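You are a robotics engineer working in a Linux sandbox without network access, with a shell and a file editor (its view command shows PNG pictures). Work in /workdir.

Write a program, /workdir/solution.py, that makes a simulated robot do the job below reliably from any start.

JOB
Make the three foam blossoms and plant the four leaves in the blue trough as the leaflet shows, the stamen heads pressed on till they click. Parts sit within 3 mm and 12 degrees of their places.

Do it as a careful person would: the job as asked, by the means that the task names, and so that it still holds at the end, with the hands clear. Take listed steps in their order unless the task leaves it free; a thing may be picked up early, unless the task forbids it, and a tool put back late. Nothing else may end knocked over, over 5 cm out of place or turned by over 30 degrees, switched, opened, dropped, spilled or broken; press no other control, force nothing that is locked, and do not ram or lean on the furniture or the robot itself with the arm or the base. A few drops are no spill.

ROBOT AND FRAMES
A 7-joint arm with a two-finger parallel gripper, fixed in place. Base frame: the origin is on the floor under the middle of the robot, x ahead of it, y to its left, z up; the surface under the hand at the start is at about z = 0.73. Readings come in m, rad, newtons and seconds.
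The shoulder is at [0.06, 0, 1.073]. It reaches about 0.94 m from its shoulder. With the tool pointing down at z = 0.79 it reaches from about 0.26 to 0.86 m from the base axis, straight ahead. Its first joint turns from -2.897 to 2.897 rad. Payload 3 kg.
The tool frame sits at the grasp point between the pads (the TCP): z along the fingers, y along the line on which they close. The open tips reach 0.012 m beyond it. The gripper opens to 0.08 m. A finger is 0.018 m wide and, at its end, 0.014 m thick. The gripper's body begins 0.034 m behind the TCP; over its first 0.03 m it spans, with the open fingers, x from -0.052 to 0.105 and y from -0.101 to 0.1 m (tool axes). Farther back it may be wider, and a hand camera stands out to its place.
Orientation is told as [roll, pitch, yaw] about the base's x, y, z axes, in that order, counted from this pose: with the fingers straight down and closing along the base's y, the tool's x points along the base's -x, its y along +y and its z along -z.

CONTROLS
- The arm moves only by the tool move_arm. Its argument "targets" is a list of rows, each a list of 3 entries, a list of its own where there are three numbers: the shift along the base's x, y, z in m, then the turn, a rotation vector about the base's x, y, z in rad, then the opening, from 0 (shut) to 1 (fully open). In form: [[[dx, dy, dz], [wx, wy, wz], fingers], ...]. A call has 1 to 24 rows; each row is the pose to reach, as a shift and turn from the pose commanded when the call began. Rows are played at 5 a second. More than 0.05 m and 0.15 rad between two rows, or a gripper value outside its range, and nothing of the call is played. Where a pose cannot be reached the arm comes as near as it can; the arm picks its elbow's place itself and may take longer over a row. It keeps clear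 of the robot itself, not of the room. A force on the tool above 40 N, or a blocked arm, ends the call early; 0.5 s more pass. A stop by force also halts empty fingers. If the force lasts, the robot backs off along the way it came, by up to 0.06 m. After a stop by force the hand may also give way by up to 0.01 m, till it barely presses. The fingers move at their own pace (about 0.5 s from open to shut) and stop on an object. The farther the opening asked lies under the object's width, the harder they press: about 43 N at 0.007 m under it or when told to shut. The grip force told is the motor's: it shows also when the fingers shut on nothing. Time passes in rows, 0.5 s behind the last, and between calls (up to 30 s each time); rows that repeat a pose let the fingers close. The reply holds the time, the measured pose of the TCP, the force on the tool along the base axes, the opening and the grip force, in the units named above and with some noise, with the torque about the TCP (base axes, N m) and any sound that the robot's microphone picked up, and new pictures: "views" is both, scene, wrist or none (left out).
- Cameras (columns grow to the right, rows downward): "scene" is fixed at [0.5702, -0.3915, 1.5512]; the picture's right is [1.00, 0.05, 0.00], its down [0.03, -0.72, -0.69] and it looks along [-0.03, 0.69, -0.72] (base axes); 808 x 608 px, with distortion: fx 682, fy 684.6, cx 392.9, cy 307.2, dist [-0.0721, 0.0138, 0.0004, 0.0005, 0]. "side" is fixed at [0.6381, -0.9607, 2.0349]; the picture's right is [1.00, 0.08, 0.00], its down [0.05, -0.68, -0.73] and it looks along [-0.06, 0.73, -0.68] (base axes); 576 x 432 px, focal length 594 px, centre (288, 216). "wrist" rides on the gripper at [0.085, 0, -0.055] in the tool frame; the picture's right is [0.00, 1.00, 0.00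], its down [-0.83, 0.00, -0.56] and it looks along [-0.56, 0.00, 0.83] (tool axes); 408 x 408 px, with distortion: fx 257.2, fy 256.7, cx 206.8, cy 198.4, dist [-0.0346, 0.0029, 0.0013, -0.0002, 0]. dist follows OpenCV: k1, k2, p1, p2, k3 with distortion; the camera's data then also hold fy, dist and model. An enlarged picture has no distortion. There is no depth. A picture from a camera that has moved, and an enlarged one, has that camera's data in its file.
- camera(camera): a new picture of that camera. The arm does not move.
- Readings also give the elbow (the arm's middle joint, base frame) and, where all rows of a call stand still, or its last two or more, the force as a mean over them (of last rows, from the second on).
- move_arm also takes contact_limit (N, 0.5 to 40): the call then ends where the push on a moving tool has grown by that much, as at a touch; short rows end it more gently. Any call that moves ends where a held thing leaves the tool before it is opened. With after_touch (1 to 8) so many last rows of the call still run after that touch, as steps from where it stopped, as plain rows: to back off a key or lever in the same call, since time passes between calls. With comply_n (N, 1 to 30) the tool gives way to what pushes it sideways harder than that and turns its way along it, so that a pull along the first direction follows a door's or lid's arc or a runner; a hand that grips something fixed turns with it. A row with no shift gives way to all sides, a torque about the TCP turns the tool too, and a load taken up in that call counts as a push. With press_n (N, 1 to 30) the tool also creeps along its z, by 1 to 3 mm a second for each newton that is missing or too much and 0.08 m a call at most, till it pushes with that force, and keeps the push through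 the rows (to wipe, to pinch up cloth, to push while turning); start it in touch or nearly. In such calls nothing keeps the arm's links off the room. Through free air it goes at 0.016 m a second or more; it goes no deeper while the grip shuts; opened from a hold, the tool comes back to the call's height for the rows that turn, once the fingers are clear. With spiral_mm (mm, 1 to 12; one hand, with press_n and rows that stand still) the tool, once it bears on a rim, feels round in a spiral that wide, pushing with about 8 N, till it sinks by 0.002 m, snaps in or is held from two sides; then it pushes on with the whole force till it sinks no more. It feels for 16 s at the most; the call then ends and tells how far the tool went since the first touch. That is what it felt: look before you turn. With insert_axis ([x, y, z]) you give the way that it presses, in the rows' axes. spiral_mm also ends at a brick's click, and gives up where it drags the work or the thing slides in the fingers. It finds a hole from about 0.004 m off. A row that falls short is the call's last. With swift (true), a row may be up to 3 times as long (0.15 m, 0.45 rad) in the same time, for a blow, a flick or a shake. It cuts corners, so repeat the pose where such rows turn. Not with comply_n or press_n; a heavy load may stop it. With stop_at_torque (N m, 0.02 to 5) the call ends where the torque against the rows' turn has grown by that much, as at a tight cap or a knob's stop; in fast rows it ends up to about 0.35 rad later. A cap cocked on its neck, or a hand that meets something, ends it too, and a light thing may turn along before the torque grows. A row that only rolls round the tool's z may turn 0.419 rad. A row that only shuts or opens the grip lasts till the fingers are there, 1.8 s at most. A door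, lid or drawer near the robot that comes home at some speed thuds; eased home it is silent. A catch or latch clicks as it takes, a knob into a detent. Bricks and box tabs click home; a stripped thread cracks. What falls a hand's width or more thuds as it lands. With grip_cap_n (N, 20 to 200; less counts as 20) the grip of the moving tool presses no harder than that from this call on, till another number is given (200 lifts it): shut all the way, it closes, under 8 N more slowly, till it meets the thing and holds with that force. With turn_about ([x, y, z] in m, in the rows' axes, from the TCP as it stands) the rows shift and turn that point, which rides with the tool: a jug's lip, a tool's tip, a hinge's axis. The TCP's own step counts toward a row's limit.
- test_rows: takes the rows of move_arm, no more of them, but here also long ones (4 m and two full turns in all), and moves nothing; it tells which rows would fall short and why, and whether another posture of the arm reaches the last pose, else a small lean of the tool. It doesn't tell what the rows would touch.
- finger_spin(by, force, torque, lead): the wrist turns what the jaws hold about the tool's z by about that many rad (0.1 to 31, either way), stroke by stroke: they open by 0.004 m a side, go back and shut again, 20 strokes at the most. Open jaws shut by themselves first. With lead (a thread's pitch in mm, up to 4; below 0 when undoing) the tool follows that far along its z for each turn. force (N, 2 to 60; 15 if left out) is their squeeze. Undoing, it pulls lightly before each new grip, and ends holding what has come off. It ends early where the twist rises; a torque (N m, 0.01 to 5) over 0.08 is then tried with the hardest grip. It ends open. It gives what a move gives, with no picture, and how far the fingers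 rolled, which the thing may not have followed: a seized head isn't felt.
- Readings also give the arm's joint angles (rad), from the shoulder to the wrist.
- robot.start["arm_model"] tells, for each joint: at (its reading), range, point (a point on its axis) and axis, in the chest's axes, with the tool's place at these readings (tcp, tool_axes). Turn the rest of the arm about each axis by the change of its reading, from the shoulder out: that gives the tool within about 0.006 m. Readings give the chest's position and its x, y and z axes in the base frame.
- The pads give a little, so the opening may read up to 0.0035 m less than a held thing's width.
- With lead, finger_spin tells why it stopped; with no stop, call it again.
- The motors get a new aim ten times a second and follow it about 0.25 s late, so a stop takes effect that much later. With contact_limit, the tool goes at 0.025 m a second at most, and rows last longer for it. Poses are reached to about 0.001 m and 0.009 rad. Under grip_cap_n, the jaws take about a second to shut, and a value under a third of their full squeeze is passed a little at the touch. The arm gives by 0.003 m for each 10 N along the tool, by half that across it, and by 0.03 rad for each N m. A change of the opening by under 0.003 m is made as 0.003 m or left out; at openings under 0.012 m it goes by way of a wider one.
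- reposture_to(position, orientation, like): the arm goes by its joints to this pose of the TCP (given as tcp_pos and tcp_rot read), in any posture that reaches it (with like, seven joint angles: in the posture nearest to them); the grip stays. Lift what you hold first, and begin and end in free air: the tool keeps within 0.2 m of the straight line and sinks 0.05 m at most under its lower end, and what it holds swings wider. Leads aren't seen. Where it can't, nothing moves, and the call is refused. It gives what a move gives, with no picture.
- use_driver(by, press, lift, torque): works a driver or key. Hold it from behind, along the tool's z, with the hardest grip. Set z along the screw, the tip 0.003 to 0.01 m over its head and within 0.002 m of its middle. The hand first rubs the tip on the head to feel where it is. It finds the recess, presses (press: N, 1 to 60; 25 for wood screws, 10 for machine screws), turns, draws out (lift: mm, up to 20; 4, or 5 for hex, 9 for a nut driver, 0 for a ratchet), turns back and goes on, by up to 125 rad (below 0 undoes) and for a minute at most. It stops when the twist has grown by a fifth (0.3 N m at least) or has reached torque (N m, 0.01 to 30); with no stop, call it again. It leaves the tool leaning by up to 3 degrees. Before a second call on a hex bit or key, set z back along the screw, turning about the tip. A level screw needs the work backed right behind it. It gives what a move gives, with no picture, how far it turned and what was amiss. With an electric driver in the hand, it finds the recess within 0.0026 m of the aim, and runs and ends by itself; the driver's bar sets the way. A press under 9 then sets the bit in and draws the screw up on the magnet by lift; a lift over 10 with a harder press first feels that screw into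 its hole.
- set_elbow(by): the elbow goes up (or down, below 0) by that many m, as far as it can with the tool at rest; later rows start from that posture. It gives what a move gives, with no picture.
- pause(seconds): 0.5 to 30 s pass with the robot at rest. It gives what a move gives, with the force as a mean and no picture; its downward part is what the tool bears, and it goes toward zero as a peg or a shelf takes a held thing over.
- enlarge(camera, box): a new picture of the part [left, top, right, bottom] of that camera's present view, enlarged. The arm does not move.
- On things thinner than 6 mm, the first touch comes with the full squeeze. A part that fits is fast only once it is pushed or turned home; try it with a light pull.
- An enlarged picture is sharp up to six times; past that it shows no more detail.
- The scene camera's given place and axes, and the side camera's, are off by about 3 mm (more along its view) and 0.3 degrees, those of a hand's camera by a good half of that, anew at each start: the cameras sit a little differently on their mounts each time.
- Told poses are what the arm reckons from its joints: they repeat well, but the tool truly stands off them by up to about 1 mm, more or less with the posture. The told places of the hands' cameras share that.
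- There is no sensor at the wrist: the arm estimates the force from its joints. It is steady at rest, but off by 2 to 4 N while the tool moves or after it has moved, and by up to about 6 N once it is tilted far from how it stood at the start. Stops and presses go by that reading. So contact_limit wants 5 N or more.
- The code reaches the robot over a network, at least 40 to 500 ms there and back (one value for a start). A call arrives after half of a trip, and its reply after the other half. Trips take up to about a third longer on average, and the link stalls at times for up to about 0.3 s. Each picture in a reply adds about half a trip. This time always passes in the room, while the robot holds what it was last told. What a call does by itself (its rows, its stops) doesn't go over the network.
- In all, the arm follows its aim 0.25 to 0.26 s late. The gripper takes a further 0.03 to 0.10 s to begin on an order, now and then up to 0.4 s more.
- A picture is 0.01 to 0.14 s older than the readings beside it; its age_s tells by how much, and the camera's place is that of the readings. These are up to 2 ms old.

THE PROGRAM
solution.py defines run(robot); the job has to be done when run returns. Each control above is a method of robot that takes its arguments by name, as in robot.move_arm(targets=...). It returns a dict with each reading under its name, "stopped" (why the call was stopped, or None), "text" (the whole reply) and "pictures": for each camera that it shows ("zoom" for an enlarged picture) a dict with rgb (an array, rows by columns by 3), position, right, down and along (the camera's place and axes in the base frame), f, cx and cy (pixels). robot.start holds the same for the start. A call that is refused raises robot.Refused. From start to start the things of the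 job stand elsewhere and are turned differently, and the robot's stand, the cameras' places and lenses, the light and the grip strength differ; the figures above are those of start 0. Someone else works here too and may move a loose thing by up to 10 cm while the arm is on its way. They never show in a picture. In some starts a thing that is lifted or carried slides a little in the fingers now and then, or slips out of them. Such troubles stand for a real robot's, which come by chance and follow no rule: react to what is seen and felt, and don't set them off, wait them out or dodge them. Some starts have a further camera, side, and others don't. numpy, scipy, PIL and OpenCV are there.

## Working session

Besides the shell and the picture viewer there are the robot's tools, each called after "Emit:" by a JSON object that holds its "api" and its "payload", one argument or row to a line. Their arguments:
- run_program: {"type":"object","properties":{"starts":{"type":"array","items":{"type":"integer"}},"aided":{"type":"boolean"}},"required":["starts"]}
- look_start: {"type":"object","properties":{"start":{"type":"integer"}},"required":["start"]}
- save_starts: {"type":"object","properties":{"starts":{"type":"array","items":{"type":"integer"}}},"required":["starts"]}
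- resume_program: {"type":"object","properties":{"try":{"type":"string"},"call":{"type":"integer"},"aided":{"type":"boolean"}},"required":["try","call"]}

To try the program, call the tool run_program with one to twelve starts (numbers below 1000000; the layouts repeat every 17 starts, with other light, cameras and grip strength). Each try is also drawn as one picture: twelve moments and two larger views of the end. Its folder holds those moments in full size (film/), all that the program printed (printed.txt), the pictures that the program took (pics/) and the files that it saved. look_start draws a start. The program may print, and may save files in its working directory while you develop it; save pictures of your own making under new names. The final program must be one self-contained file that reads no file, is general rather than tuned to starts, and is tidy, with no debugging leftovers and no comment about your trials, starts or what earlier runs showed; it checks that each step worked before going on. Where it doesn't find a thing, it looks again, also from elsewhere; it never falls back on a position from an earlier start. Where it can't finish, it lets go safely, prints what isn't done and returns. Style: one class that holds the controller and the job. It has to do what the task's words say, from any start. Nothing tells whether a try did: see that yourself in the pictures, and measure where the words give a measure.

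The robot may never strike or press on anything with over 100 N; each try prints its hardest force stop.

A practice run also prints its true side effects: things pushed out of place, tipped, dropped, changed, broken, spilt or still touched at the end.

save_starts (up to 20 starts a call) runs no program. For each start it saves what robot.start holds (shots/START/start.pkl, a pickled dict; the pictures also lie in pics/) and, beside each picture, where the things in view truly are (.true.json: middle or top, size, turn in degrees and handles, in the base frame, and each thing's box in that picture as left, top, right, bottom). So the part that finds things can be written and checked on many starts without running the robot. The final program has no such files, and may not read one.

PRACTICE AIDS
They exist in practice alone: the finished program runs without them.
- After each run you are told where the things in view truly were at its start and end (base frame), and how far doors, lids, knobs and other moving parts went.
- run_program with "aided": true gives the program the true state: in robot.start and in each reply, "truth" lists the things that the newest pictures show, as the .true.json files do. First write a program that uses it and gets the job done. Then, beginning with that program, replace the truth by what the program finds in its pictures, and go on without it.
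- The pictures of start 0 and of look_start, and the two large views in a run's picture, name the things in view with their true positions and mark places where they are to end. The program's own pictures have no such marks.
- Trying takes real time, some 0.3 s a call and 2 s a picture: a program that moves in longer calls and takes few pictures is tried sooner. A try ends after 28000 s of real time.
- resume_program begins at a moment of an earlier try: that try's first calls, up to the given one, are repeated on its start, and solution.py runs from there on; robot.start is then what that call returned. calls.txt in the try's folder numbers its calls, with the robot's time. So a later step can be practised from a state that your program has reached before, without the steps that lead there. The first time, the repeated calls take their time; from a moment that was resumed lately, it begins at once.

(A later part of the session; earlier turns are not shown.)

Emit:
{"api": "run_program", "payload": {
  "starts": [105,106,107,108,109,110,111,112,113,114,115,116]
}}

```text
start 105: the program ran to its end; ended at 1900 s after 1365 calls; force stops 0; side effects: none; picture: runs/061_start105/film.png
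truly, at the start (base frame, m): calyx middle [0.325, 0.45, 0.742], turned -123.0 degrees; large petal layer middle [0.148, 0.638, 0.736], turned 51.0 degrees; medium petal layer middle [0.228, 0.445, 0.743], turned -137.0 degrees; small petal layer middle [0.515, 0.521, 0.744], turned -143.0 degrees; calyx middle [0.442, 0.553, 0.742], turned 165.0 degrees; large petal layer middle [0.257, 0.612, 0.742], turned -20.0 degrees; medium petal layer middle [0.346, 0.547, 0.743], turned 48.0 degrees; small petal layer middle [0.46, 0.267, 0.744], turned -176.0 degrees; calyx middle [0.311, 0.388, 0.742], turned -47.0 degrees; large petal layer middle [0.235, 0.718, 0.736], turned 91.0 degrees; medium petal layer middle [0.408, 0.677, 0.743], turned 14.0 degrees; small petal layer middle [0.524, 0.237, 0.744], turned 131.0 degrees; leaf pick middle [0.621, 0.006, 0.735], turned 168.0 degrees; leaf pick middle [0.836, 0.295, 0.745], turned 157.0 degrees; leaf pick middle [0.686, 0.232, 0.743], turned 163.0 degrees; leaf pick middle [0.752, 0.265, 0.758], turned -45.0 degrees
truly, at the end (base frame, m): calyx middle [0.555, 0.385, 0.83], turned -121.0 degrees; large petal layer middle [0.557, 0.387, 0.842], turned 27.0 degrees; medium petal layer middle [0.623, 0.32, 0.832], turned 137.0 degrees; small petal layer middle [0.623, 0.319, 0.84], turned 172.0 degrees; calyx middle [0.488, 0.453, 0.812], turned -177.0 degrees; large petal layer middle [0.624, 0.318, 0.824], turned -43.0 degrees; medium petal layer middle [0.489, 0.455, 0.832], turned 65.0 degrees; small petal layer middle [0.488, 0.454, 0.84], turned 168.0 degrees; calyx middle [0.623, 0.317, 0.812], turned -118.0 degrees; large petal layer middle [0.488, 0.455, 0.824], turned 97.0 degrees; medium petal layer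 middle [0.557, 0.387, 0.85], turned -7.0 degrees; small petal layer middle [0.556, 0.387, 0.858], turned 99.0 degrees; leaf pick middle [0.406, 0.443, 0.779], turned 167.0 degrees; leaf pick middle [0.465, 0.369, 0.779], turned -150.0 degrees; leaf pick middle [0.612, 0.236, 0.779], turned -81.0 degrees; leaf pick middle [0.539, 0.295, 0.779], turned -120.0 degrees
planted 19

start 106: the program ran to its end; ended at 2127 s after 1469 calls; force stops 0; side effects: none; picture: runs/061_start106/film.png
truly, at the start (base frame, m): calyx middle [0.536, 0.509, 0.742], turned -85.0 degrees; large petal layer middle [0.223, 0.542, 0.742], turned 21.0 degrees; medium petal layer middle [0.247, 0.382, 0.739], turned 69.0 degrees; small petal layer middle [0.482, 0.55, 0.744], turned 62.0 degrees; calyx middle [0.433, 0.489, 0.742], turned 127.0 degrees; large petal layer middle [0.282, 0.602, 0.742], turned -53.0 degrees; medium petal layer middle [0.303, 0.457, 0.743], turned 166.0 degrees; small petal layer middle [0.52, 0.262, 0.744], turned 134.0 degrees; calyx middle [0.575, 0.467, 0.742], turned -169.0 degrees; large petal layer middle [0.374, 0.658, 0.742], turned -86.0 degrees; medium petal layer middle [0.368, 0.526, 0.743], turned 53.0 degrees; small petal layer middle [0.554, 0.19, 0.744], turned -159.0 degrees; leaf pick middle [0.614, 0.013, 0.752], turned -34.0 degrees; leaf pick middle [0.649, -0.035, 0.744], turned -138.0 degrees; leaf pick middle [0.832, 0.145, 0.751], turned -25.0 degrees; leaf pick middle [0.848, 0.261, 0.745], turned -49.0 degrees
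truly, at the end (base frame, m): calyx middle [0.59, 0.349, 0.83], turned -117.0 degrees; large petal layer middle [0.66, 0.282, 0.824], turned -45.0 degrees; medium petal layer middle [0.659, 0.283, 0.832], turned -12.0 degrees; small petal layer middle [0.525, 0.419, 0.84], turned 28.0 degrees; calyx middle [0.658, 0.285, 0.812], turned 101.0 degrees; large petal layer middle [0.591, 0.349, 0.842], turned -116.0 degrees; medium petal layer middle [0.59, 0.352, 0.85], turned 135.0 degrees; small petal layer middle [0.592, 0.351, 0.858], turned 27.0 degrees; calyx middle [0.524, 0.42, 0.812], turned 100.0 degrees; large petal layer middle [0.524, 0.417, 0.824], turned -116.0 degrees; medium petal layer middle [0.524, 0.419, 0.832], turned 63.0 degrees; small petal layer middle [0.657, 0.283, 0.84], turned 167.0 degrees; leaf pick middle [0.5, 0.335, 0.779], turned -153.0 degrees; leaf pick middle [0.441, 0.408, 0.779], turned 168.0 degrees; leaf pick middle [0.647, 0.2, 0.779], turned -81.0 degrees; leaf pick middle [0.574, 0.26, 0.779], turned -119.0 degrees
planted 19

start 107: the program ran to its end; ended at 2771 s after 1627 calls; force stops 1, the hardest at 40 N; side effects: none; picture: runs/061_start107/film.png
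truly, at the start (base frame, m): calyx middle [0.203, 0.447, 0.742], turned 129.0 degrees; large petal layer middle [0.029, 0.647, 0.736], turned -130.0 degrees; medium petal layer middle [0.163, 0.511, 0.743], turned 158.0 degrees; small petal layer middle [0.536, 0.457, 0.744], turned -2.0 degrees; calyx middle [0.26, 0.424, 0.742], turned -160.0 degrees; large petal layer middle [0.217, 0.754, 0.742], turned -59.0 degrees; medium petal layer middle [0.215, 0.584, 0.743], turned -11.0 degrees; small petal layer middle [0.309, 0.356, 0.744], turned 113.0 degrees; calyx middle [0.275, 0.526, 0.742], turned -23.0 degrees; large petal layer middle [0.081, 0.717, 0.736], turned 119.0 degrees; medium petal layer middle [0.282, 0.652, 0.743], turned 14.0 degrees; small petal layer middle [0.386, 0.278, 0.744], turned -30.0 degrees; leaf pick middle [0.579, 0.006, 0.733], turned -118.0 degrees; leaf pick middle [0.531, 0.043, 0.754], turned -17.0 degrees; leaf pick middle [0.771, 0.253, 0.751], turned 19.0 degrees; leaf pick middle [0.76, 0.149, 0.745], turned 179.0 degrees
truly, at the end (base frame, m): calyx middle [0.448, 0.419, 0.83], turned 99.0 degrees; large petal layer middle [0.515, 0.351, 0.824], turned 173.0 degrees; medium petal layer middle [0.517, 0.353, 0.832], turned 65.0 degrees; small petal layer middle [0.518, 0.351, 0.84], turned -43.0 degrees; calyx middle [0.378, 0.484, 0.812], turned 176.0 degrees; large petal layer middle [0.381, 0.483, 0.824], turned -41.0 degrees; medium petal layer middle [0.447, 0.416, 0.85], turned -151.0 degrees; small petal layer middle [0.38, 0.484, 0.84], turned 99.0 degrees; calyx middle [0.517, 0.35, 0.812], turned -44.0 degrees; large petal layer middle [0.448, 0.419, 0.842], turned 101.0 degrees; medium petal layer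 middle [0.381, 0.483, 0.832], turned -7.0 degrees; small petal layer middle [0.449, 0.417, 0.858], turned -42.0 degrees; leaf pick middle [0.358, 0.398, 0.779], turned -149.0 degrees; leaf pick middle [0.508, 0.268, 0.779], turned -76.0 degrees; leaf pick middle [0.433, 0.326, 0.779], turned -118.0 degrees; leaf pick middle [0.297, 0.471, 0.779], turned 170.0 degrees
planted 19

start 108: the program ran to its end; ended at 1945 s after 1441 calls; force stops 0; side effects: none; picture: runs/061_start108/film.png
truly, at the start (base frame, m): calyx middle [0.692, 0.428, 0.742], turned 99.0 degrees; large petal layer middle [0.261, 0.544, 0.742], turned -45.0 degrees; medium petal layer middle [0.404, 0.484, 0.743], turned -136.0 degrees; small petal layer middle [0.446, 0.408, 0.744], turned 121.0 degrees; calyx middle [0.48, 0.506, 0.742], turned 112.0 degrees; large petal layer middle [0.295, 0.621, 0.742], turned 20.0 degrees; medium petal layer middle [0.211, 0.474, 0.737], turned -130.0 degrees; small petal layer middle [0.522, 0.29, 0.744], turned 87.0 degrees; calyx middle [0.559, 0.54, 0.742], turned -118.0 degrees; large petal layer middle [0.408, 0.695, 0.742], turned -162.0 degrees; medium petal layer middle [0.435, 0.575, 0.743], turned 63.0 degrees; small petal layer middle [0.566, 0.226, 0.744], turned 23.0 degrees; leaf pick middle [0.603, 0.134, 0.751], turned -152.0 degrees; leaf pick middle [0.735, -0.037, 0.745], turned 16.0 degrees; leaf pick middle [0.83, 0.29, 0.751], turned -128.0 degrees; leaf pick middle [0.879, 0.276, 0.746], turned -105.0 degrees
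truly, at the end (base frame, m): calyx middle [0.558, 0.454, 0.812], turned 170.0 degrees; large petal layer middle [0.626, 0.385, 0.842], turned -117.0 degrees; medium petal layer middle [0.558, 0.453, 0.832], turned -152.0 degrees; small petal layer middle [0.559, 0.454, 0.84], turned 99.0 degrees; calyx middle [0.693, 0.321, 0.812], turned 99.0 degrees; large petal layer middle [0.695, 0.319, 0.824], turned -44.0 degrees; medium petal layer middle [0.693, 0.32, 0.832], turned 138.0 degrees; small petal layer middle [0.627, 0.387, 0.858], turned 101.0 degrees; calyx middle [0.626, 0.384, 0.83], turned -116.0 degrees; large petal layer middle [0.558, 0.453, 0.824], turned 171.0 degrees; medium petal layer middle [0.627, 0.387, 0.85], turned 69.0 degrees; small petal layer middle [0.694, 0.319, 0.84], turned 31.0 degrees; leaf pick middle [0.682, 0.236, 0.779], turned -82.0 degrees; leaf pick middle [0.476, 0.442, 0.779], turned 172.0 degrees; leaf pick middle [0.535, 0.369, 0.779], turned -152.0 degrees; leaf pick middle [0.609, 0.295, 0.779], turned -120.0 degrees
planted 19

start 109: the program ran to its end; ended at 1733 s after 1420 calls; force stops 0; side effects: none; picture: runs/061_start109/film.png
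truly, at the start (base frame, m): calyx middle [0.366, 0.493, 0.742], turned -31.0 degrees; large petal layer middle [0.211, 0.775, 0.736], turned -78.0 degrees; medium petal layer middle [0.334, 0.385, 0.743], turned -9.0 degrees; small petal layer middle [0.586, 0.535, 0.744], turned -71.0 degrees; calyx middle [0.395, 0.599, 0.742], turned 114.0 degrees; large petal layer middle [0.198, 0.646, 0.742], turned -61.0 degrees; medium petal layer middle [0.25, 0.436, 0.737], turned 61.0 degrees; small petal layer middle [0.432, 0.36, 0.744], turned -2.0 degrees; calyx middle [0.456, 0.653, 0.742], turned -154.0 degrees; large petal layer middle [0.293, 0.623, 0.742], turned -61.0 degrees; medium petal layer middle [0.388, 0.687, 0.743], turned 14.0 degrees; small petal layer middle [0.495, 0.297, 0.744], turned 23.0 degrees; leaf pick middle [0.529, 0.128, 0.724], turned -101.0 degrees; leaf pick middle [0.621, 0.279, 0.748], turned -106.0 degrees; leaf pick middle [0.828, 0.29, 0.751], turned 83.0 degrees; leaf pick middle [0.775, 0.354, 0.739], turned -25.0 degrees
truly, at the end (base frame, m): calyx middle [0.557, 0.455, 0.83], turned -46.0 degrees; large petal layer middle [0.623, 0.388, 0.824], turned -115.0 degrees; medium petal layer middle [0.558, 0.457, 0.85], turned -12.0 degrees; small petal layer middle [0.622, 0.389, 0.84], turned -117.0 degrees; calyx middle [0.491, 0.525, 0.812], turned 26.0 degrees; large petal layer middle [0.556, 0.456, 0.842], turned -115.0 degrees; medium petal layer middle [0.624, 0.39, 0.832], turned -7.0 degrees; small petal layer middle [0.49, 0.525, 0.84], turned 28.0 degrees; calyx middle [0.621, 0.39, 0.812], turned 170.0 degrees; large petal layer middle [0.489, 0.523, 0.824], turned -117.0 degrees; medium petal layer middle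 [0.49, 0.525, 0.832], turned -7.0 degrees; small petal layer middle [0.557, 0.457, 0.858], turned -43.0 degrees; leaf pick middle [0.465, 0.439, 0.779], turned -150.0 degrees; leaf pick middle [0.611, 0.306, 0.779], turned -82.0 degrees; leaf pick middle [0.406, 0.513, 0.779], turned 172.0 degrees; leaf pick middle [0.538, 0.366, 0.779], turned -119.0 degrees
planted 19

start 110: the program ran to its end; ended at 1686 s after 1360 calls; force stops 0; side effects: none; picture: runs/061_start110/film.png
truly, at the start (base frame, m): calyx middle [0.413, 0.521, 0.742], turned -43.0 degrees; large petal layer middle [0.139, 0.629, 0.736], turned 160.0 degrees; medium petal layer middle [0.227, 0.391, 0.738], turned 37.0 degrees; small petal layer middle [0.338, 0.378, 0.744], turned -28.0 degrees; calyx middle [0.372, 0.477, 0.742], turned -160.0 degrees; large petal layer middle [0.213, 0.571, 0.742], turned 77.0 degrees; medium petal layer middle [0.321, 0.549, 0.743], turned -11.0 degrees; small petal layer middle [0.437, 0.323, 0.744], turned 0.0 degrees; calyx middle [0.479, 0.579, 0.742], turned -9.0 degrees; large petal layer middle [0.311, 0.741, 0.741], turned -27.0 degrees; medium petal layer middle [0.388, 0.616, 0.743], turned 14.0 degrees; small petal layer middle [0.51, 0.225, 0.744], turned 151.0 degrees; leaf pick middle [0.764, -0.045, 0.745], turned 20.0 degrees; leaf pick middle [0.796, 0.264, 0.735], turned -118.0 degrees; leaf pick middle [0.647, 0.036, 0.751], turned -31.0 degrees; leaf pick middle [0.851, 0.195, 0.751], turned 15.0 degrees
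truly, at the end (base frame, m): calyx middle [0.49, 0.452, 0.812], turned -44.0 degrees; large petal layer middle [0.623, 0.32, 0.824], turned 101.0 degrees; medium petal layer middle [0.623, 0.318, 0.832], turned -81.0 degrees; small petal layer middle [0.49, 0.453, 0.84], turned -45.0 degrees; calyx middle [0.554, 0.386, 0.83], turned 173.0 degrees; large petal layer middle [0.49, 0.455, 0.824], turned 27.0 degrees; medium petal layer middle [0.557, 0.385, 0.85], turned -79.0 degrees; small petal layer middle [0.557, 0.386, 0.858], turned -45.0 degrees; calyx middle [0.624, 0.32, 0.812], turned 29.0 degrees; large petal layer middle [0.557, 0.385, 0.842], turned -45.0 degrees; medium petal layer middle [0.49, 0.454, 0.832], turned -8.0 degrees; small petal layer middle [0.622, 0.319, 0.84], turned 171.0 degrees; leaf pick middle [0.406, 0.442, 0.779], turned 170.0 degrees; leaf pick middle [0.538, 0.296, 0.779], turned -121.0 degrees; leaf pick middle [0.613, 0.236, 0.779], turned -79.0 degrees; leaf pick middle [0.465, 0.368, 0.779], turned -150.0 degrees
planted 19

start 111: the program ran to its end; ended at 2115 s after 1655 calls; force stops 0; side effects: none; picture: runs/061_start111/film.png
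truly, at the start (base frame, m): calyx middle [0.383, 0.616, 0.742], turned 65.0 degrees; large petal layer middle [0.084, 0.58, 0.742], turned -45.0 degrees; medium petal layer middle [0.075, 0.475, 0.738], turned 39.0 degrees; small petal layer middle [0.41, 0.553, 0.744], turned 64.0 degrees; calyx middle [0.233, 0.429, 0.742], turned -154.0 degrees; large petal layer middle [0.018, 0.653, 0.736], turned 73.0 degrees; medium petal layer middle [0.215, 0.584, 0.743], turned -11.0 degrees; small petal layer middle [0.335, 0.355, 0.744], turned 41.0 degrees; calyx middle [0.534, 0.466, 0.742], turned -69.0 degrees; large petal layer middle [0.199, 0.754, 0.742], turned -62.0 degrees; medium petal layer middle [0.333, 0.7, 0.741], turned -118.0 degrees; small petal layer middle [0.389, 0.261, 0.744], turned 23.0 degrees; leaf pick middle [0.438, 0.15, 0.751], turned 179.0 degrees; leaf pick middle [0.696, 0.261, 0.751], turned -117.0 degrees; leaf pick middle [0.787, 0.197, 0.749], turned 40.0 degrees; leaf pick middle [0.7, 0.318, 0.746], turned -93.0 degrees
truly, at the end (base frame, m): calyx middle [0.451, 0.422, 0.83], turned 29.0 degrees; large petal layer middle [0.382, 0.488, 0.824], turned -116.0 degrees; medium petal layer middle [0.451, 0.422, 0.85], turned -8.0 degrees; small petal layer middle [0.518, 0.355, 0.84], turned 28.0 degrees; calyx middle [0.515, 0.355, 0.812], turned 171.0 degrees; large petal layer middle [0.451, 0.422, 0.842], turned 28.0 degrees; medium petal layer middle [0.384, 0.489, 0.832], turned -10.0 degrees; small petal layer middle [0.383, 0.488, 0.84], turned -43.0 degrees; calyx middle [0.382, 0.487, 0.812], turned -117.0 degrees; large petal layer middle [0.517, 0.353, 0.824], turned -116.0 degrees; medium petal layer middle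 [0.516, 0.355, 0.832], turned 136.0 degrees; small petal layer middle [0.451, 0.422, 0.858], turned 27.0 degrees; leaf pick middle [0.359, 0.404, 0.779], turned -150.0 degrees; leaf pick middle [0.507, 0.272, 0.779], turned -78.0 degrees; leaf pick middle [0.3, 0.477, 0.779], turned 172.0 degrees; leaf pick middle [0.433, 0.331, 0.779], turned -120.0 degrees
planted 19

start 112: the program ran to its end; ended at 2080 s after 1447 calls; force stops 0; side effects: none; picture: runs/061_start112/film.png
truly, at the start (base frame, m): calyx middle [0.398, 0.467, 0.742], turned 59.0 degrees; large petal layer middle [0.239, 0.639, 0.742], turned 174.0 degrees; medium petal layer middle [0.332, 0.505, 0.743], turned -60.0 degrees; small petal layer middle [0.439, 0.423, 0.744], turned -27.0 degrees; calyx middle [0.58, 0.6, 0.742], turned -135.0 degrees; large petal layer middle [0.281, 0.723, 0.738], turned -147.0 degrees; medium petal layer middle [0.392, 0.619, 0.743], turned -11.0 degrees; small petal layer middle [0.512, 0.394, 0.744], turned 69.0 degrees; calyx middle [0.489, 0.614, 0.742], turned -116.0 degrees; large petal layer middle [0.325, 0.803, 0.736], turned 113.0 degrees; medium petal layer middle [0.459, 0.687, 0.743], turned 14.0 degrees; small petal layer middle [0.577, 0.349, 0.744], turned -8.0 degrees; leaf pick middle [0.635, 0.174, 0.736], turned -166.0 degrees; leaf pick middle [0.735, 0.014, 0.745], turned -55.0 degrees; leaf pick middle [0.836, 0.347, 0.751], turned -131.0 degrees; leaf pick middle [0.857, 0.309, 0.751], turned -133.0 degrees
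truly, at the end (base frame, m): calyx middle [0.695, 0.39, 0.812], turned 29.0 degrees; large petal layer middle [0.559, 0.525, 0.824], turned 167.0 degrees; medium petal layer middle [0.627, 0.456, 0.85], turned -80.0 degrees; small petal layer middle [0.695, 0.389, 0.84], turned -44.0 degrees; calyx middle [0.559, 0.525, 0.812], turned 167.0 degrees; large petal layer middle [0.626, 0.457, 0.842], turned 171.0 degrees; medium petal layer middle [0.561, 0.525, 0.832], turned -12.0 degrees; small petal layer middle [0.561, 0.525, 0.84], turned 26.0 degrees; calyx middle [0.627, 0.455, 0.83], turned -116.0 degrees; large petal layer middle [0.694, 0.39, 0.824], turned 100.0 degrees; medium petal layer middle [0.693, 0.389, 0.832], turned -151.0 degrees; small petal layer middle [0.628, 0.456, 0.858], turned -46.0 degrees; leaf pick middle [0.682, 0.306, 0.779], turned -82.0 degrees; leaf pick middle [0.477, 0.515, 0.779], turned 167.0 degrees; leaf pick middle [0.536, 0.439, 0.779], turned -150.0 degrees; leaf pick middle [0.609, 0.366, 0.779], turned -119.0 degrees
planted 19

start 113: the program ran to its end; ended at 2289 s after 1783 calls; force stops 0; side effects: none; picture: runs/061_start113/film.png
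truly, at the start (base frame, m): calyx middle [0.284, 0.415, 0.742], turned -112.0 degrees; large petal layer middle [0.147, 0.574, 0.742], turned -67.0 degrees; medium petal layer middle [0.23, 0.454, 0.743], turned 56.0 degrees; small petal layer middle [0.352, 0.335, 0.744], turned -24.0 degrees; calyx middle [0.496, 0.552, 0.742], turned -82.0 degrees; large petal layer middle [0.257, 0.612, 0.742], turned -20.0 degrees; medium petal layer middle [0.34, 0.551, 0.743], turned 139.0 degrees; small petal layer middle [0.432, 0.289, 0.744], turned -2.0 degrees; calyx middle [0.561, 0.495, 0.742], turned 39.0 degrees; large petal layer middle [0.279, 0.73, 0.737], turned 133.0 degrees; medium petal layer middle [0.382, 0.686, 0.743], turned -63.0 degrees; small petal layer middle [0.495, 0.226, 0.744], turned 23.0 degrees; leaf pick middle [0.659, 0.054, 0.751], turned 71.0 degrees; leaf pick middle [0.663, -0.061, 0.745], turned -99.0 degrees; leaf pick middle [0.904, 0.24, 0.751], turned 92.0 degrees; leaf pick middle [0.828, 0.316, 0.745], turned 180.0 degrees
truly, at the end (base frame, m): calyx middle [0.621, 0.318, 0.812], turned -116.0 degrees; large petal layer middle [0.555, 0.386, 0.842], turned -112.0 degrees; medium petal layer middle [0.555, 0.388, 0.85], turned 58.0 degrees; small petal layer middle [0.623, 0.32, 0.84], turned -46.0 degrees; calyx middle [0.555, 0.386, 0.83], turned -116.0 degrees; large petal layer middle [0.624, 0.32, 0.824], turned -44.0 degrees; medium petal layer middle [0.487, 0.455, 0.832], turned 135.0 degrees; small petal layer middle [0.489, 0.455, 0.84], turned 27.0 degrees; calyx middle [0.488, 0.456, 0.812], turned 100.0 degrees; large petal layer middle [0.488, 0.456, 0.824], turned 99.0 degrees; medium petal layer middle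 [0.623, 0.319, 0.832], turned -80.0 degrees; small petal layer middle [0.556, 0.388, 0.858], turned 25.0 degrees; leaf pick middle [0.613, 0.237, 0.779], turned -77.0 degrees; leaf pick middle [0.538, 0.297, 0.779], turned -120.0 degrees; leaf pick middle [0.465, 0.369, 0.779], turned -150.0 degrees; leaf pick middle [0.405, 0.443, 0.779], turned 170.0 degrees
planted 19

start 114: the program ran to its end; ended at 1563 s after 1256 calls; force stops 0; side effects: none; picture: runs/061_start114/film.png
truly, at the start (base frame, m): calyx middle [0.135, 0.528, 0.742], turned -45.0 degrees; large petal layer middle [0.009, 0.779, 0.736], turned -48.0 degrees; medium petal layer middle [0.036, 0.566, 0.743], turned 22.0 degrees; small petal layer middle [0.181, 0.567, 0.744], turned 112.0 degrees; calyx middle [0.391, 0.613, 0.742], turned -54.0 degrees; large petal layer middle [0.081, 0.718, 0.742], turned -20.0 degrees; medium petal layer middle [0.085, 0.471, 0.739], turned 90.0 degrees; small petal layer middle [0.238, 0.451, 0.744], turned 32.0 degrees; calyx middle [0.429, 0.573, 0.742], turned -148.0 degrees; large petal layer middle [-0.016, 0.66, 0.742], turned 3.0 degrees; medium petal layer middle [0.117, 0.613, 0.743], turned -137.0 degrees; small petal layer middle [0.335, 0.34, 0.744], turned 178.0 degrees; leaf pick middle [0.655, 0.333, 0.751], turned 123.0 degrees; leaf pick middle [0.414, 0.244, 0.743], turned 159.0 degrees; leaf pick middle [0.545, 0.381, 0.746], turned -91.0 degrees; leaf pick middle [0.634, 0.155, 0.745], turned -120.0 degrees
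truly, at the end (base frame, m): calyx middle [0.446, 0.424, 0.812], turned -115.0 degrees; large petal layer middle [0.38, 0.491, 0.842], turned -43.0 degrees; medium petal layer middle [0.447, 0.425, 0.832], turned -8.0 degrees; small petal layer middle [0.447, 0.424, 0.84], turned -52.0 degrees; calyx middle [0.311, 0.558, 0.812], turned -118.0 degrees; large petal layer middle [0.448, 0.424, 0.824], turned -44.0 degrees; medium petal layer middle [0.38, 0.493, 0.85], turned -8.0 degrees; small petal layer middle [0.313, 0.56, 0.84], turned 29.0 degrees; calyx middle [0.378, 0.491, 0.83], turned -118.0 degrees; large petal layer middle [0.313, 0.559, 0.824], turned -43.0 degrees; medium petal layer middle [0.31, 0.559, 0.832], turned -149.0 degrees; small petal layer middle [0.378, 0.493, 0.858], turned 172.0 degrees; leaf pick middle [0.288, 0.475, 0.779], turned -150.0 degrees; leaf pick middle [0.362, 0.401, 0.779], turned -119.0 degrees; leaf pick middle [0.435, 0.342, 0.779], turned -81.0 degrees; leaf pick middle [0.229, 0.548, 0.779], turned 172.0 degrees
planted 19

start 115: the program ran to its end; ended at 2433 s after 1401 calls; force stops 0; side effects: none; picture: runs/061_start115/film.png
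truly, at the start (base frame, m): calyx middle [0.37, 0.434, 0.742], turned 55.0 degrees; large petal layer middle [0.351, 0.529, 0.742], turned -62.0 degrees; medium petal layer middle [0.388, 0.303, 0.738], turned -149.0 degrees; small petal layer middle [0.434, 0.372, 0.744], turned 3.0 degrees; calyx middle [0.542, 0.595, 0.742], turned -113.0 degrees; large petal layer middle [0.319, 0.64, 0.742], turned 105.0 degrees; medium petal layer middle [0.242, 0.447, 0.738], turned -142.0 degrees; small petal layer middle [0.514, 0.313, 0.744], turned 13.0 degrees; calyx middle [0.672, 0.436, 0.742], turned 73.0 degrees; large petal layer middle [0.351, 0.764, 0.736], turned 161.0 degrees; medium petal layer middle [0.464, 0.694, 0.743], turned 139.0 degrees; small petal layer middle [0.574, 0.232, 0.744], turned -88.0 degrees; leaf pick middle [0.875, 0.203, 0.751], turned -169.0 degrees; leaf pick middle [0.703, 0.181, 0.743], turned -18.0 degrees; leaf pick middle [0.633, 0.025, 0.745], turned -67.0 degrees; leaf pick middle [0.732, 0.055, 0.751], turned 159.0 degrees
truly, at the end (base frame, m): calyx middle [0.692, 0.32, 0.812], turned 27.0 degrees; large petal layer middle [0.691, 0.319, 0.824], turned -116.0 degrees; medium petal layer middle [0.556, 0.454, 0.832], turned -153.0 degrees; small petal layer middle [0.558, 0.455, 0.84], turned -45.0 degrees; calyx middle [0.624, 0.386, 0.83], turned -117.0 degrees; large petal layer middle [0.557, 0.457, 0.824], turned 101.0 degrees; medium petal layer middle [0.69, 0.32, 0.832], turned 134.0 degrees; small petal layer middle [0.625, 0.388, 0.858], turned 26.0 degrees; calyx middle [0.557, 0.456, 0.812], turned 100.0 degrees; large petal layer middle [0.622, 0.388, 0.842], turned 172.0 degrees; medium petal layer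 middle [0.623, 0.388, 0.85], turned 135.0 degrees; small petal layer middle [0.692, 0.319, 0.84], turned -47.0 degrees; leaf pick middle [0.606, 0.297, 0.779], turned -120.0 degrees; leaf pick middle [0.68, 0.237, 0.779], turned -80.0 degrees; leaf pick middle [0.533, 0.37, 0.779], turned -150.0 degrees; leaf pick middle [0.474, 0.445, 0.779], turned 167.0 degrees
planted 19

start 116: the program ran to its end; ended at 1953 s after 1588 calls; force stops 0; side effects: none; picture: runs/061_start116/film.png
truly, at the start (base frame, m): calyx middle [0.395, 0.458, 0.742], turned 144.0 degrees; large petal layer middle [0.255, 0.557, 0.742], turned -66.0 degrees; medium petal layer middle [0.314, 0.383, 0.739], turned 44.0 degrees; small petal layer middle [0.403, 0.388, 0.744], turned -27.0 degrees; calyx middle [0.419, 0.541, 0.742], turned -86.0 degrees; large petal layer middle [0.293, 0.647, 0.742], turned -20.0 degrees; medium petal layer middle [0.439, 0.669, 0.743], turned 80.0 degrees; small petal layer middle [0.494, 0.329, 0.744], turned 34.0 degrees; calyx middle [0.652, 0.486, 0.742], turned 152.0 degrees; large petal layer middle [0.343, 0.728, 0.742], turned 89.0 degrees; medium petal layer middle [0.226, 0.459, 0.738], turned -107.0 degrees; small petal layer middle [0.531, 0.261, 0.744], turned 23.0 degrees; leaf pick middle [0.563, 0.093, 0.745], turned -145.0 degrees; leaf pick middle [0.689, 0.201, 0.758], turned -45.0 degrees; leaf pick middle [0.864, 0.245, 0.751], turned -123.0 degrees; leaf pick middle [0.845, 0.317, 0.741], turned 120.0 degrees
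truly, at the end (base frame, m): calyx middle [0.589, 0.419, 0.83], turned 101.0 degrees; large petal layer middle [0.589, 0.416, 0.842], turned -116.0 degrees; medium petal layer middle [0.59, 0.417, 0.85], turned -4.0 degrees; small petal layer middle [0.523, 0.484, 0.84], turned -45.0 degrees; calyx middle [0.655, 0.348, 0.812], turned -116.0 degrees; large petal layer middle [0.657, 0.349, 0.824], turned -44.0 degrees; medium petal layer middle [0.523, 0.486, 0.832], turned 63.0 degrees; small petal layer middle [0.59, 0.416, 0.858], turned -47.0 degrees; calyx middle [0.522, 0.487, 0.812], turned 96.0 degrees; large petal layer middle [0.522, 0.486, 0.824], turned 98.0 degrees; medium petal layer middle [0.655, 0.349, 0.832], turned -155.0 degrees; small petal layer middle [0.656, 0.35, 0.84], turned 26.0 degrees; leaf pick middle [0.57, 0.327, 0.779], turned -121.0 degrees; leaf pick middle [0.44, 0.475, 0.779], turned 171.0 degrees; leaf pick middle [0.499, 0.4, 0.779], turned -151.0 degrees; leaf pick middle [0.643, 0.266, 0.779], turned -84.0 degrees
planted 19
```

```bash
cd /workdir && sh ev.sh 061_start1{05,06,07,08,09,10,11,12,13,14,15,16} 2>&1 | cut -c1-900
```

```text
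061_start105 V + + le2#188:Rr,S^sms,Ss,(bad 0.7 a5.4/158)Hh= le1#375:S[is not in the fi],Ss,(bad 0.7 a5.6/75)Ss,(bad 0.9 a5.7/112)Hh=.... Noe#566:Rr + ca2#631:Hh=1.1/0/5 +..1.1/1/4. la1#742:Hh(bad 3.6 a4.5/0),Rh= + +... + + +... + + +... + he2#1224:Hh=2.4/1/0!P +.... END 19 #1365 t
061_start106 V le4#96:Ss,Hh= le3#175:Ssmsmr,Ss,Ss,Hs,(bad 0.8 a5.5/178)Hh= le2#419:Rr,Ss,Hh= le1#544:Ss,(bad 0.7 a4.5/91)Hs,=1.0/6/5<-4.9>=.... + + +... + + +... + me2#989:Hhmh= me3#1032:Hhmh=... + sm2#1139:Rh= sm3#1173:H^h=... he1#1219:H^h=!P he2#1285:Rr,Hh=!P +.... END 19 #1469 t
061_start107 V le4#96:Rr,Rr,Ssms,(bad 1.3 a5.2/154)Hs,(bad 1.8 a4.9/163)Hh= le3#331:Ssmsmsmsms,Hsms,Hh= le2#526:Ss,Hh=0.4/8/1 le1#610:Ss,(bad 1.0 a4.7/106)H[40N]h=.... Noe#728:Rr ca1#755:H^h<wipe>T= + +... + la2#959:Hhmhmh= +... me1#1067:Hhmhmh= me2#1128:Hhmhmh= me3#1184:Hhmhmh=... sm1#1252:H^h= + +... he1#1362:R^r,Hh=2.6/2/0!P he2#1453:H*[is not in the fi],Hh=2.4/0/0!P he3#1541:Hh=2.5/1/0!P.... END 19 #1627 t
061_start108 V le4#96:Rr,R^r,Ss,Hh= le3#257:Rr,Ss,Hh= le2#378:Ss,Hh= le1#460:Ssms,(bad 0.6 a5.3/104)Hh=.... + ca2#621:H^h= +... + + +... + me2#866:Hh=0.2/0/6 me3#896:Hhmh=..0.1/0/6. + sm2#996:Hhmhmh= sm3#1049:Hh=0.6/0/4...0.5/0/4 he1#1102:R^[can't be made ou],H[can't be made ou],Rr,Hh=!P + +.... END 19 #1441 t
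061_start109 V le4#100:R^r,Ss,Hh= le3#228:Rsms,Hs,Hh= le2#364:Ss,Hh= le1#453:Ss,(bad 1.4 a6.0/80)Hh=0.6/5/5<-5.1>=.... Noe#587:Rr ca1#618:Hh[stuck to a finge],= ca2#714:H^h= +... la1#811:Hhmhmh= + +... + + +... sm1#1079:H^h= sm2#1109:H^h=2.3/1/2 +..2.1/2/2. he1#1193:Hh=2.3/1/0!P he2#1247:R[no way to set  d],Hh=!P he3#1334:Hh=2.5/1/0!P.... END 19 #1420 t
061_start110 V le4#97:Rr,Ss,= le3#192:Ssmsmsms,Hh= le2#306:Ss,Ss,(bad 1.0 a5.4/154)Hh= le1#441:Ss,(bad 0.7 a4.5/93)Hs,(bad 0.7 a5.8/114)Hh=.... + ca2#641:H^h= +... la1#741:H[is not where it ],Hh= + +... + + me3#934:Hhmhmh=... sm1#1020:H[is not in the fi],Hh= + +... he1#1157:Hh=2.3/2/0!P he2#1217:Hh=2.4/1/0!P +.... END 19 #1360 t
061_start111 V le4#97:Rr,S^s,Hh= le3#227:Rr,Ss,Hh= le2#345:Ss,Ss,Hh= le1#469:Rr,Ss,(bad 1.1 a5.4/81)Hh=.... Noe#620:R^r ca1#644:R[is not where it ],Hh= + ca3#753:H^h=... + la2#839:H[is not in the fi],Hh= +... + me2#984:H[is not in the fi],H[is not in the fi],H[is not in the fi],Hh= +... sm1#1183:H^h= sm2#1217:H^[is not in the fi],H[is not in the fi],H^h= +... he1#1357:Rr,Hr,Hh=2.2/1/0!P he2#1476:Rr,Hh=2.6/1/0!P +.... END 19 #1655 t
Traceback (most recent call last):
  File "<stdin>", line 10, in <module>
TypeError: 'NoneType' object is not subscriptable
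```

```bash
cd /workdir && grep -n -E "^==|SITS|sits badly|review|press|SOUND|TROUGH" runs/061_start105/log.txt | sed -n '/calyx of blossom 1/,$p' | cut -c1-150 | grep -E -A2 "blossom 1|press" | head -120
```

```text
144:== calyx of blossom 1 cpu121 real982 #594 t855 tcp[-309.1  -81.4   16.5] ln1 w50.0 g0.1 F[-1.6 -0.3 -1.5]
155:  SITS d0.4 a0.3/0.8 xyz[-95.   21.8  29.7] yaw0.8 tilt0.3 fit0.93 n6 sq0.00 d078
156:== calyx of blossom 2 cpu128 real1036 #631 t904 tcp[-93.9  20.6  80.7] ln1 w44.0 g0.0 F[-1.3  0.4 -0. ]
--
182: review calyx of blossom 1 #724
184:  SITS d0.5 a0.4/0.7 xyz[-95.   21.5  29.8] yaw0.7 tilt0.4 fit0.94 n6 sq0.00 d091
185: review calyx of blossom 2 #730
--
191:== large petal layer of blossom 1 cpu152 real1206 #742 t1059 tcp[75.9 34.6 92.5] ln17 w44.2 g0.0 F[-1.8  1.8 -1.1]
204:  !! sits badly d3.6 a4.5/0.8 xyz[-95.   23.1  45.3] yaw-0.9 tilt4.5 fit0.18 n6 sq-0.00 d098
205:== large petal layer of blossom 1 cpu156 real1266 #786 t1114 tcp[-125.    31.   100.3] ln28 w69.4 g0.0 F[-2.6  2.6 -0.6]
218:  SITS d0.3 a0.3/1.9 xyz[-94.8  21.8  41.8] yaw-1.9 tilt0.3 fit0.86 n6 sq0.00 d105
219:== large petal layer of blossom 2 cpu163 real1338 #829 t1170 tcp[-120.3   -0.2   86.6] ln42 w64.0 g0.1 F[ 1.6 -0.5 -3.9]
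--
244: review large petal layer of blossom 1 #904
246:  SITS d0.4 a0.1/1.9 xyz[-94.7  21.8  41.7] yaw-1.9 tilt0.1 fit0.82 n6 sq-0.00 d116
247: review large petal layer of blossom 2 #910
--
253:== medium petal layer of blossom 1 cpu175 real1467 #920 t1288 tcp[ 72.2  21.8 104.8] ln17 w69.6 g0.0 F[-1.   0.4 -0.9]
264:  SITS d1.3 a0.8/1.2 xyz[-94.8  22.8  49.4] yaw37.2 tilt0.8 fit0.89 n6 sq0.00 d122
265:== medium petal layer of blossom 2 cpu177 real1511 #954 t1331 tcp[-93.7  22.7 105.2] ln1 w58.9 g0.0 F[-0.8  1.8 -0.6]
--
290: review medium petal layer of blossom 1 #1034
292:  SITS d0.2 a0.4/1.4 xyz[-95.2  22.   48.4] yaw37.4 tilt0.4 fit0.90 n6 sq0.00 d135
293: review medium petal layer of blossom 2 #1040
--
299:== small petal layer of blossom 1 cpu192 real1644 #1052 t1460 tcp[ 95.3  46.4 112.4] ln17 w59.8 g0.1 F[-2.4  0.6 -1.5]
309:  SITS d0.2 a0.3/2.7 xyz[-94.9  22.   55.2] yaw-2.7 tilt0.3 fit0.89 n6 sq0.00 d141
310:== small petal layer of blossom 2 cpu202 real1705 #1083 t1512 tcp[-96.2  20.1 112.6] ln3 w50.6 g0.0 F[-0.4  0.3 -0.7]
--
335: review small petal layer of blossom 1 #1147
337:  SITS d0.4 a0.4/2.6 xyz[-95.3  22.   55.1] yaw-2.6 tilt0.4 fit0.92 n6 sq0.00 d150
338: review small petal layer of blossom 2 #1153
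--
344:== stamen head of blossom 1 cpu223 real1861 #1163 t1628 tcp[117.   34.  119.2] ln17 w50.4 g0.1 F[-2.8  0.6 -0.3]
354:  SITS d1.6 a0.5/0.3 xyz[-95.1  22.3  64.1] yaw-0.3 tilt0.5 fit0.61 n2 sq-0.00 d157
355:    SOUND 1223 ['heard: snap']
356:  press 1 #1224 t1712 tcp[-94.8  21.3 118.8] ln0 w0.0 g0.0 F[-1.6  1.2 -2.5]
357:== stamen head of blossom 2 cpu228 real1946 #1224 t1712 tcp[-94.8  21.3 118.8] ln0 w0.0 g0.0 F[-1.6  1.2 -2.5]
367:  SITS d2.4 a0.9/0.0 xyz[ 0.4 22.2 82.9] yaw-80.0 tilt0.9 fit0.55 n2 sq0.00 d162
--
369:  press 2 #1281 t1794 tcp[ -0.1  21.5 136.8] ln0 w0.8 g0.0 F[-2.2  0.4 -0.4]
370:== stamen head of blossom 3 cpu234 real2035 #1281 t1794 tcp[ -0.1  21.5 136.8] ln0 w0.8 g0.0 F[-2.2  0.4 -0.4]
380:  SITS d1.7 a1.9/0.3 xyz[94.  22.3 63.9] yaw0.3 tilt1.9 fit0.62 n2 sq0.00 d167
--
382:  press 3 #1337 t1870 tcp[ 95.7  22.  118.9] ln0 w0.0 g0.2 F[-2.3  1.3 -1.1]
383: review leaf 4 #1337
385:  SITS d0.9 a4.4/0.4 xyz[125.8 -30.4   0.2] yaw-35.4 tilt4.4 fit0.97 n6 sq-0.00 d168
```

```bash
cd /workdir && sed -n 191,218p runs/061_start105/log.txt | cut -c1-230; cat ev.sh; sh ev.sh 061_start1{13,14,15,16} 2>&1 | cut -c1-900; tail -5 runs/061_start112/log.txt | cut -c1-200
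```

```text
== large petal layer of blossom 1 cpu152 real1206 #742 t1059 tcp[75.9 34.6 92.5] ln17 w44.2 g0.0 F[-1.8  1.8 -1.1]
 plan 0.3s xyz[-459.7   29.1  -46. ] yaw-8.1 tilt0.0 -> home xyz[-95.   22.   44.9] yaw0.0 tilt0.0 c0.2 G [ 0.  0. 16.] th0 ln0 w56
  grip #754 t1077 tcp[-460.4   28.7  -29.6] ln0 w47.2 g2.7 F[-0.9  1.1 -1.9]
  held moved2.9 [-1.6  1.3 17.7] xyz[-463.1   27.7   -2.3] yaw-9.1 tilt0.6 fit0.86 n1 sq0.12 d094 #758 t1082 tcp[-461.2   28.2   15.4] ln0 w47.2 g3.2 F[-0.9 -0.1 -1.5]
    stop 760 the held thing left the tool; the commanded pose is now the measured one
  held moved2.2 [-1.   0.4 17.6] xyz[-94.1  21.2  79.4] yaw-70.9 tilt5.2 fit0.83 n1 sq0.12 d095 #765 t1090 tcp[-93.7  20.3  97. ] ln0 w47.0 g2.5 F[-0.4 -0.  -0.9]
  held moved0.2 [-1.1  0.4 17.7] xyz[-95.   22.2  79.1] yaw-0.1 tilt0.1 fit0.83 n1 sq0.12 d096 #771 t1098 tcp[-93.6  23.5  96.7] ln5 w47.0 g2.2 F[-0.7  1.6 -1.6]
  slack [ 0.   0.2 -0.1] fit0.96
  hover home xyz[-95.   22.2  44.8] yaw0.0 tilt0.0
  held moved2.1 [-1.4 -0.1 16.6] xyz[-95.2  22.8  67.4] yaw-0.4 tilt4.5 fit0.83 n1 sq0.12 d097 #775 t1101 tcp[-93.5  23.8  83.9] ln5 w47.0 g2.5 F[-2.8 -0.3 -0.2]
  lower True #776 t1104 tcp[-93.2  24.1  63.1] ln5 w46.4 g0.4 F[-0.2  0.4 -1. ]
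  slack [-0.  -0.1  0.2] fit0.91
  slack [ 0.3 -0.1  0.1] fit0.96
  !! sits badly d3.6 a4.5/0.8 xyz[-95.   23.1  45.3] yaw-0.9 tilt4.5 fit0.18 n6 sq-0.00 d098
== large petal layer of blossom 1 cpu156 real1266 #786 t1114 tcp[-125.    31.   100.3] ln28 w69.4 g0.0 F[-2.6  2.6 -0.6]
 look2 1.8s [-93.  23.  52.] large[-100  -16] ['d099', 'd100']
 plan 3.3s xyz[-103.7  -16.8    4. ] yaw-7.0 tilt21.2 -> rest xyz[-349.2 -140.1  -38.8] yaw0.0 tilt0.0 c16.8 G [-6.2 -4.9 15.7] th21 ln0 w58
    stop 802 stopped in row 4: the held thing left the tool; the commanded pose is now the measured one
  grip #803 t1141 tcp[-105.4  -17.3   21.7] ln0 w50.0 g2.2 F[-1.1 -0.2 -1.1]
  held moved7.7 [-2.4  0.2 18.7] xyz[-107.2  -19.1   47.5] yaw-11.7 tilt37.0 fit0.81 n1 sq0.09 d101 #807 t1146 tcp[-105.2  -17.2   66.2] ln0 w50.0 g2.3 F[-1.4  0.8 -1.6]
  held moved2.3 [-3.5  0.1 18.3] xyz[-95.7  21.4  78.4] yaw0.4 tilt5.4 fit0.84 n1 sq0.09 d102 #812 t1152 tcp[-101.9   15.8   95.4] ln37 w50.0 g1.7 F[ 1.   0.3 -1.9]
  held moved0.1 [-3.5  0.1 18.3] xyz[-95.4  21.9  78.4] yaw0.2 tilt0.4 fit0.83 n1 sq0.09 d103 #817 t1157 tcp[-102.5   15.6   94.6] ln42 w50.0 g2.4 F[ 1.   0.8 -2.4]
  slack [ 0.1  0.1 -0.1] fit0.98
  hover home xyz[-94.9  22.1  44.8] yaw0.0 tilt0.0
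  held moved0.2 [-3.4  0.1 18.2] xyz[-95.3  21.8  65.6] yaw0.1 tilt0.2 fit0.84 n1 sq0.09 d104 #824 t1164 tcp[-102.4   15.3   81.4] ln42 w50.0 g1.8 F[ 0.6 -0.8 -1.7]
  lower True #825 t1167 tcp[-102.7   15.3   61.1] ln42 w50.0 g1.4 F[ 0.8 -0.1 -2.4]
  slack [ 0.2 -0.  -0. ] fit0.96
  SITS d0.3 a0.3/1.9 xyz[-94.8  21.8  41.8] yaw-1.9 tilt0.3 fit0.86 n6 sq0.00 d105
# events per slot: ev.sh RUN
python3 - "$@" <<'P'
import sys,re
for run in sys.argv[1:]:
    out=[];cur=None;rev=False
    for l in open('runs/%s/log.txt'%run):
        if l.startswith('=='):
            n=re.sub(r' cpu.*','',l[3:].strip()); n=n.replace(' petal layer','').replace(' of blossom ','').replace('stamen ','').replace(' ',''); rev=False
            if n!=cur: out.append(' '+n[:2]+n[-1]+'#'+re.search(r'#(\d+)',l)[1]+':'); cur=n
            else: out.append(',')
        elif l.startswith(' review'): rev=True
        elif l.startswith(' plan'): out.append({'home':'H','stand':'S','rest':'R'}[re.search(r'-> (\w+)',l)[1]])
        elif 'hover' in l and '!!' not in l: out.append(l.split()[1][0])
        elif 'lower False' in l: out.append('m')
        elif l.startswith('  press'): out.append('P')
        elif l.startswith('  turned'): out.append('<%s%s>'%('' if 'True' in l else 'NO',l.split()[2]))
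        elif l.startswith('  tamped'): out.append('<tamp>')
        elif l.startswith('  lifted'): out.append('^')
        elif 'limit at 40' in l: out.append('[40N]')
        elif l.startswith('  wiped'): out.append('<wipe>')
        elif 'snap' in l: out.append('!')
        elif 'SITS' in l:
            d,t,w=map(float,re.search(r'd([\d.]+) a([\d.]+)/([\d.]+)',l).groups())
            out.append(('.' if rev else '=')+('%.1f/%.0f/%.0f'%(d,t,w) if d>2 or t>7.5 or w>4 else ''))
        elif 'sits badly' in l: out.append('(%sbad '%('rev ' if rev else '')+re.search(r' d([\d.]+ a[\d.]+/\d+)',l)[1]+')')
        elif '!!' in l: out.append('['+re.sub(r'the (leaf|calyx|stamen head|\w+ petal layer)','',' '.join(l.split('|')[0].split()[2:])).strip()[:16]+']')
        elif 'TROUGH' in l: out.append('T')
        elif 'thud' in l: out.append('*')
        elif 'REFUSED' in l: out.append('?')
        elif l.startswith('survey'): out.append('V')
        elif l.startswith('GAVE') or l.startswith('END'): out.append(' '+l.strip()[:14])
    s=''.join(out); s=re.sub(r' \w+#\d+:Hh=(P!|!P)?(?=[ .])',lambda m:' +',s)
    print(run,s)
P
061_start113 V le4#98:Ss,Hh= le3#174:R[is not in the fi],Rr,Rr,Ss,Hhmh= le2#389:Ssms,Hh= le1#482:R^r,Ss,(bad 1.6 a5.4/80)Hh=2.2/5/0.... ca1#631:H^h(bad 1.5 a0.1/8),(bad 1.3 a0.5/8)Hh= ca2#737:Hhmh= +... la1#852:Hhmhmh= + +... + me2#1058:Hh[is not in the fi],Rr(rev bad 1.5 a1.6/11) la2#1137:(bad 1.6 a0.4/11)Rr.,Hh=1.4/0/5 me2#1221:Hh=1.5/0/5 +..1.6/0/5. sm1#1310:Hhmh[can't be made ou],Hh= sm2#1388:Hh=2.3/1/2 +... he1#1473:Hr,Hh=!P he2#1566:Rr,H[is not in the fi],Hh=2.3/1/0!P he3#1695:Hh=2.8/2/0!P.... END 19 #1783 t
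061_start114 V le4#91:H^h= + le2#180:Ss,Hh= le1#265:Sr,Ss,(bad 0.7 a4.6/94)Hh=.... + + +... + + +... + + +... sm1#826:H^hmh(bad 2.9 a0.5/0),Rr.,H^h= sm2#950:Hh=2.2/1/1 sm3#980:Hh(bad 1.8 a1.0/6),=0.4/0/7...0.3/0/7 + + he3#1167:Hh=2.6/1/0!P.... END 19 #1256 t
061_start115 V le4#96:Ss,(bad 1.3 a5.9/111)Hh= le3#185:Rs,Ss,Hh= le2#314:Ss,Ss,(bad 0.6 a5.9/153)Hh= le1#447:STs,=.... ca1#559:H^h= + ca3#623:H^h=... + + +... + + me3#911:Hhmh=... sm1#983:H[is not in the fi],Hh= sm2#1034:H^h= sm3#1066:H[is not where it ],Hh=... he1#1139:Hh=2.4/2/0!P he2#1205:Rr,Hh=!P +.1.1/4/4<4.4>.... END 19 #1401 t
061_start116 V le4#98:Rr,Ssms,Hh= le3#218:Ssmsm[no way to set  d],Ss,Hh= le2#367:Rr,Ss,Ss,(bad 0.6 a5.9/152)Ss,(bad 0.7 a5.2/153)Hh= +.... ca1#678:R^h= ca2#711:Hhmh<wipe>T(bad 0.4 a0.2/8),(bad 0.4 a0.0/9)Hh= +... + + +... + me2#1061:Hh=0.6/0/6 +..0.6/0/6. + sm2#1192:H^hmh= +... + he2#1349:Rr,Hh=2.5/1/0!P he3#1450:H*[is not in the fi],Hh=2.6/2/0!P....1.3/5/5<-5.3>. END 19 #1588 t
  SITS d0.5 a5.4/0.3 xyz[-44.7 -30.1   0.4] yaw-105.3 tilt5.4 fit0.97 n6 sq-0.00 d181
 review leaf 1 #1438
  slack [0.2 0.8 0.1] fit1.00
  SITS d1.0 a4.8/3.0 xyz[-125.5  -29.3    0.4] yaw-148.0 tilt4.8 fit0.96 n6 sq-0.00 d182
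END 19 #1447 t2079 tcp[  -0.2 -159.9  219.8] ln0 w0.0 g14.4 F[ 0.1  0.3 -0.7]
```

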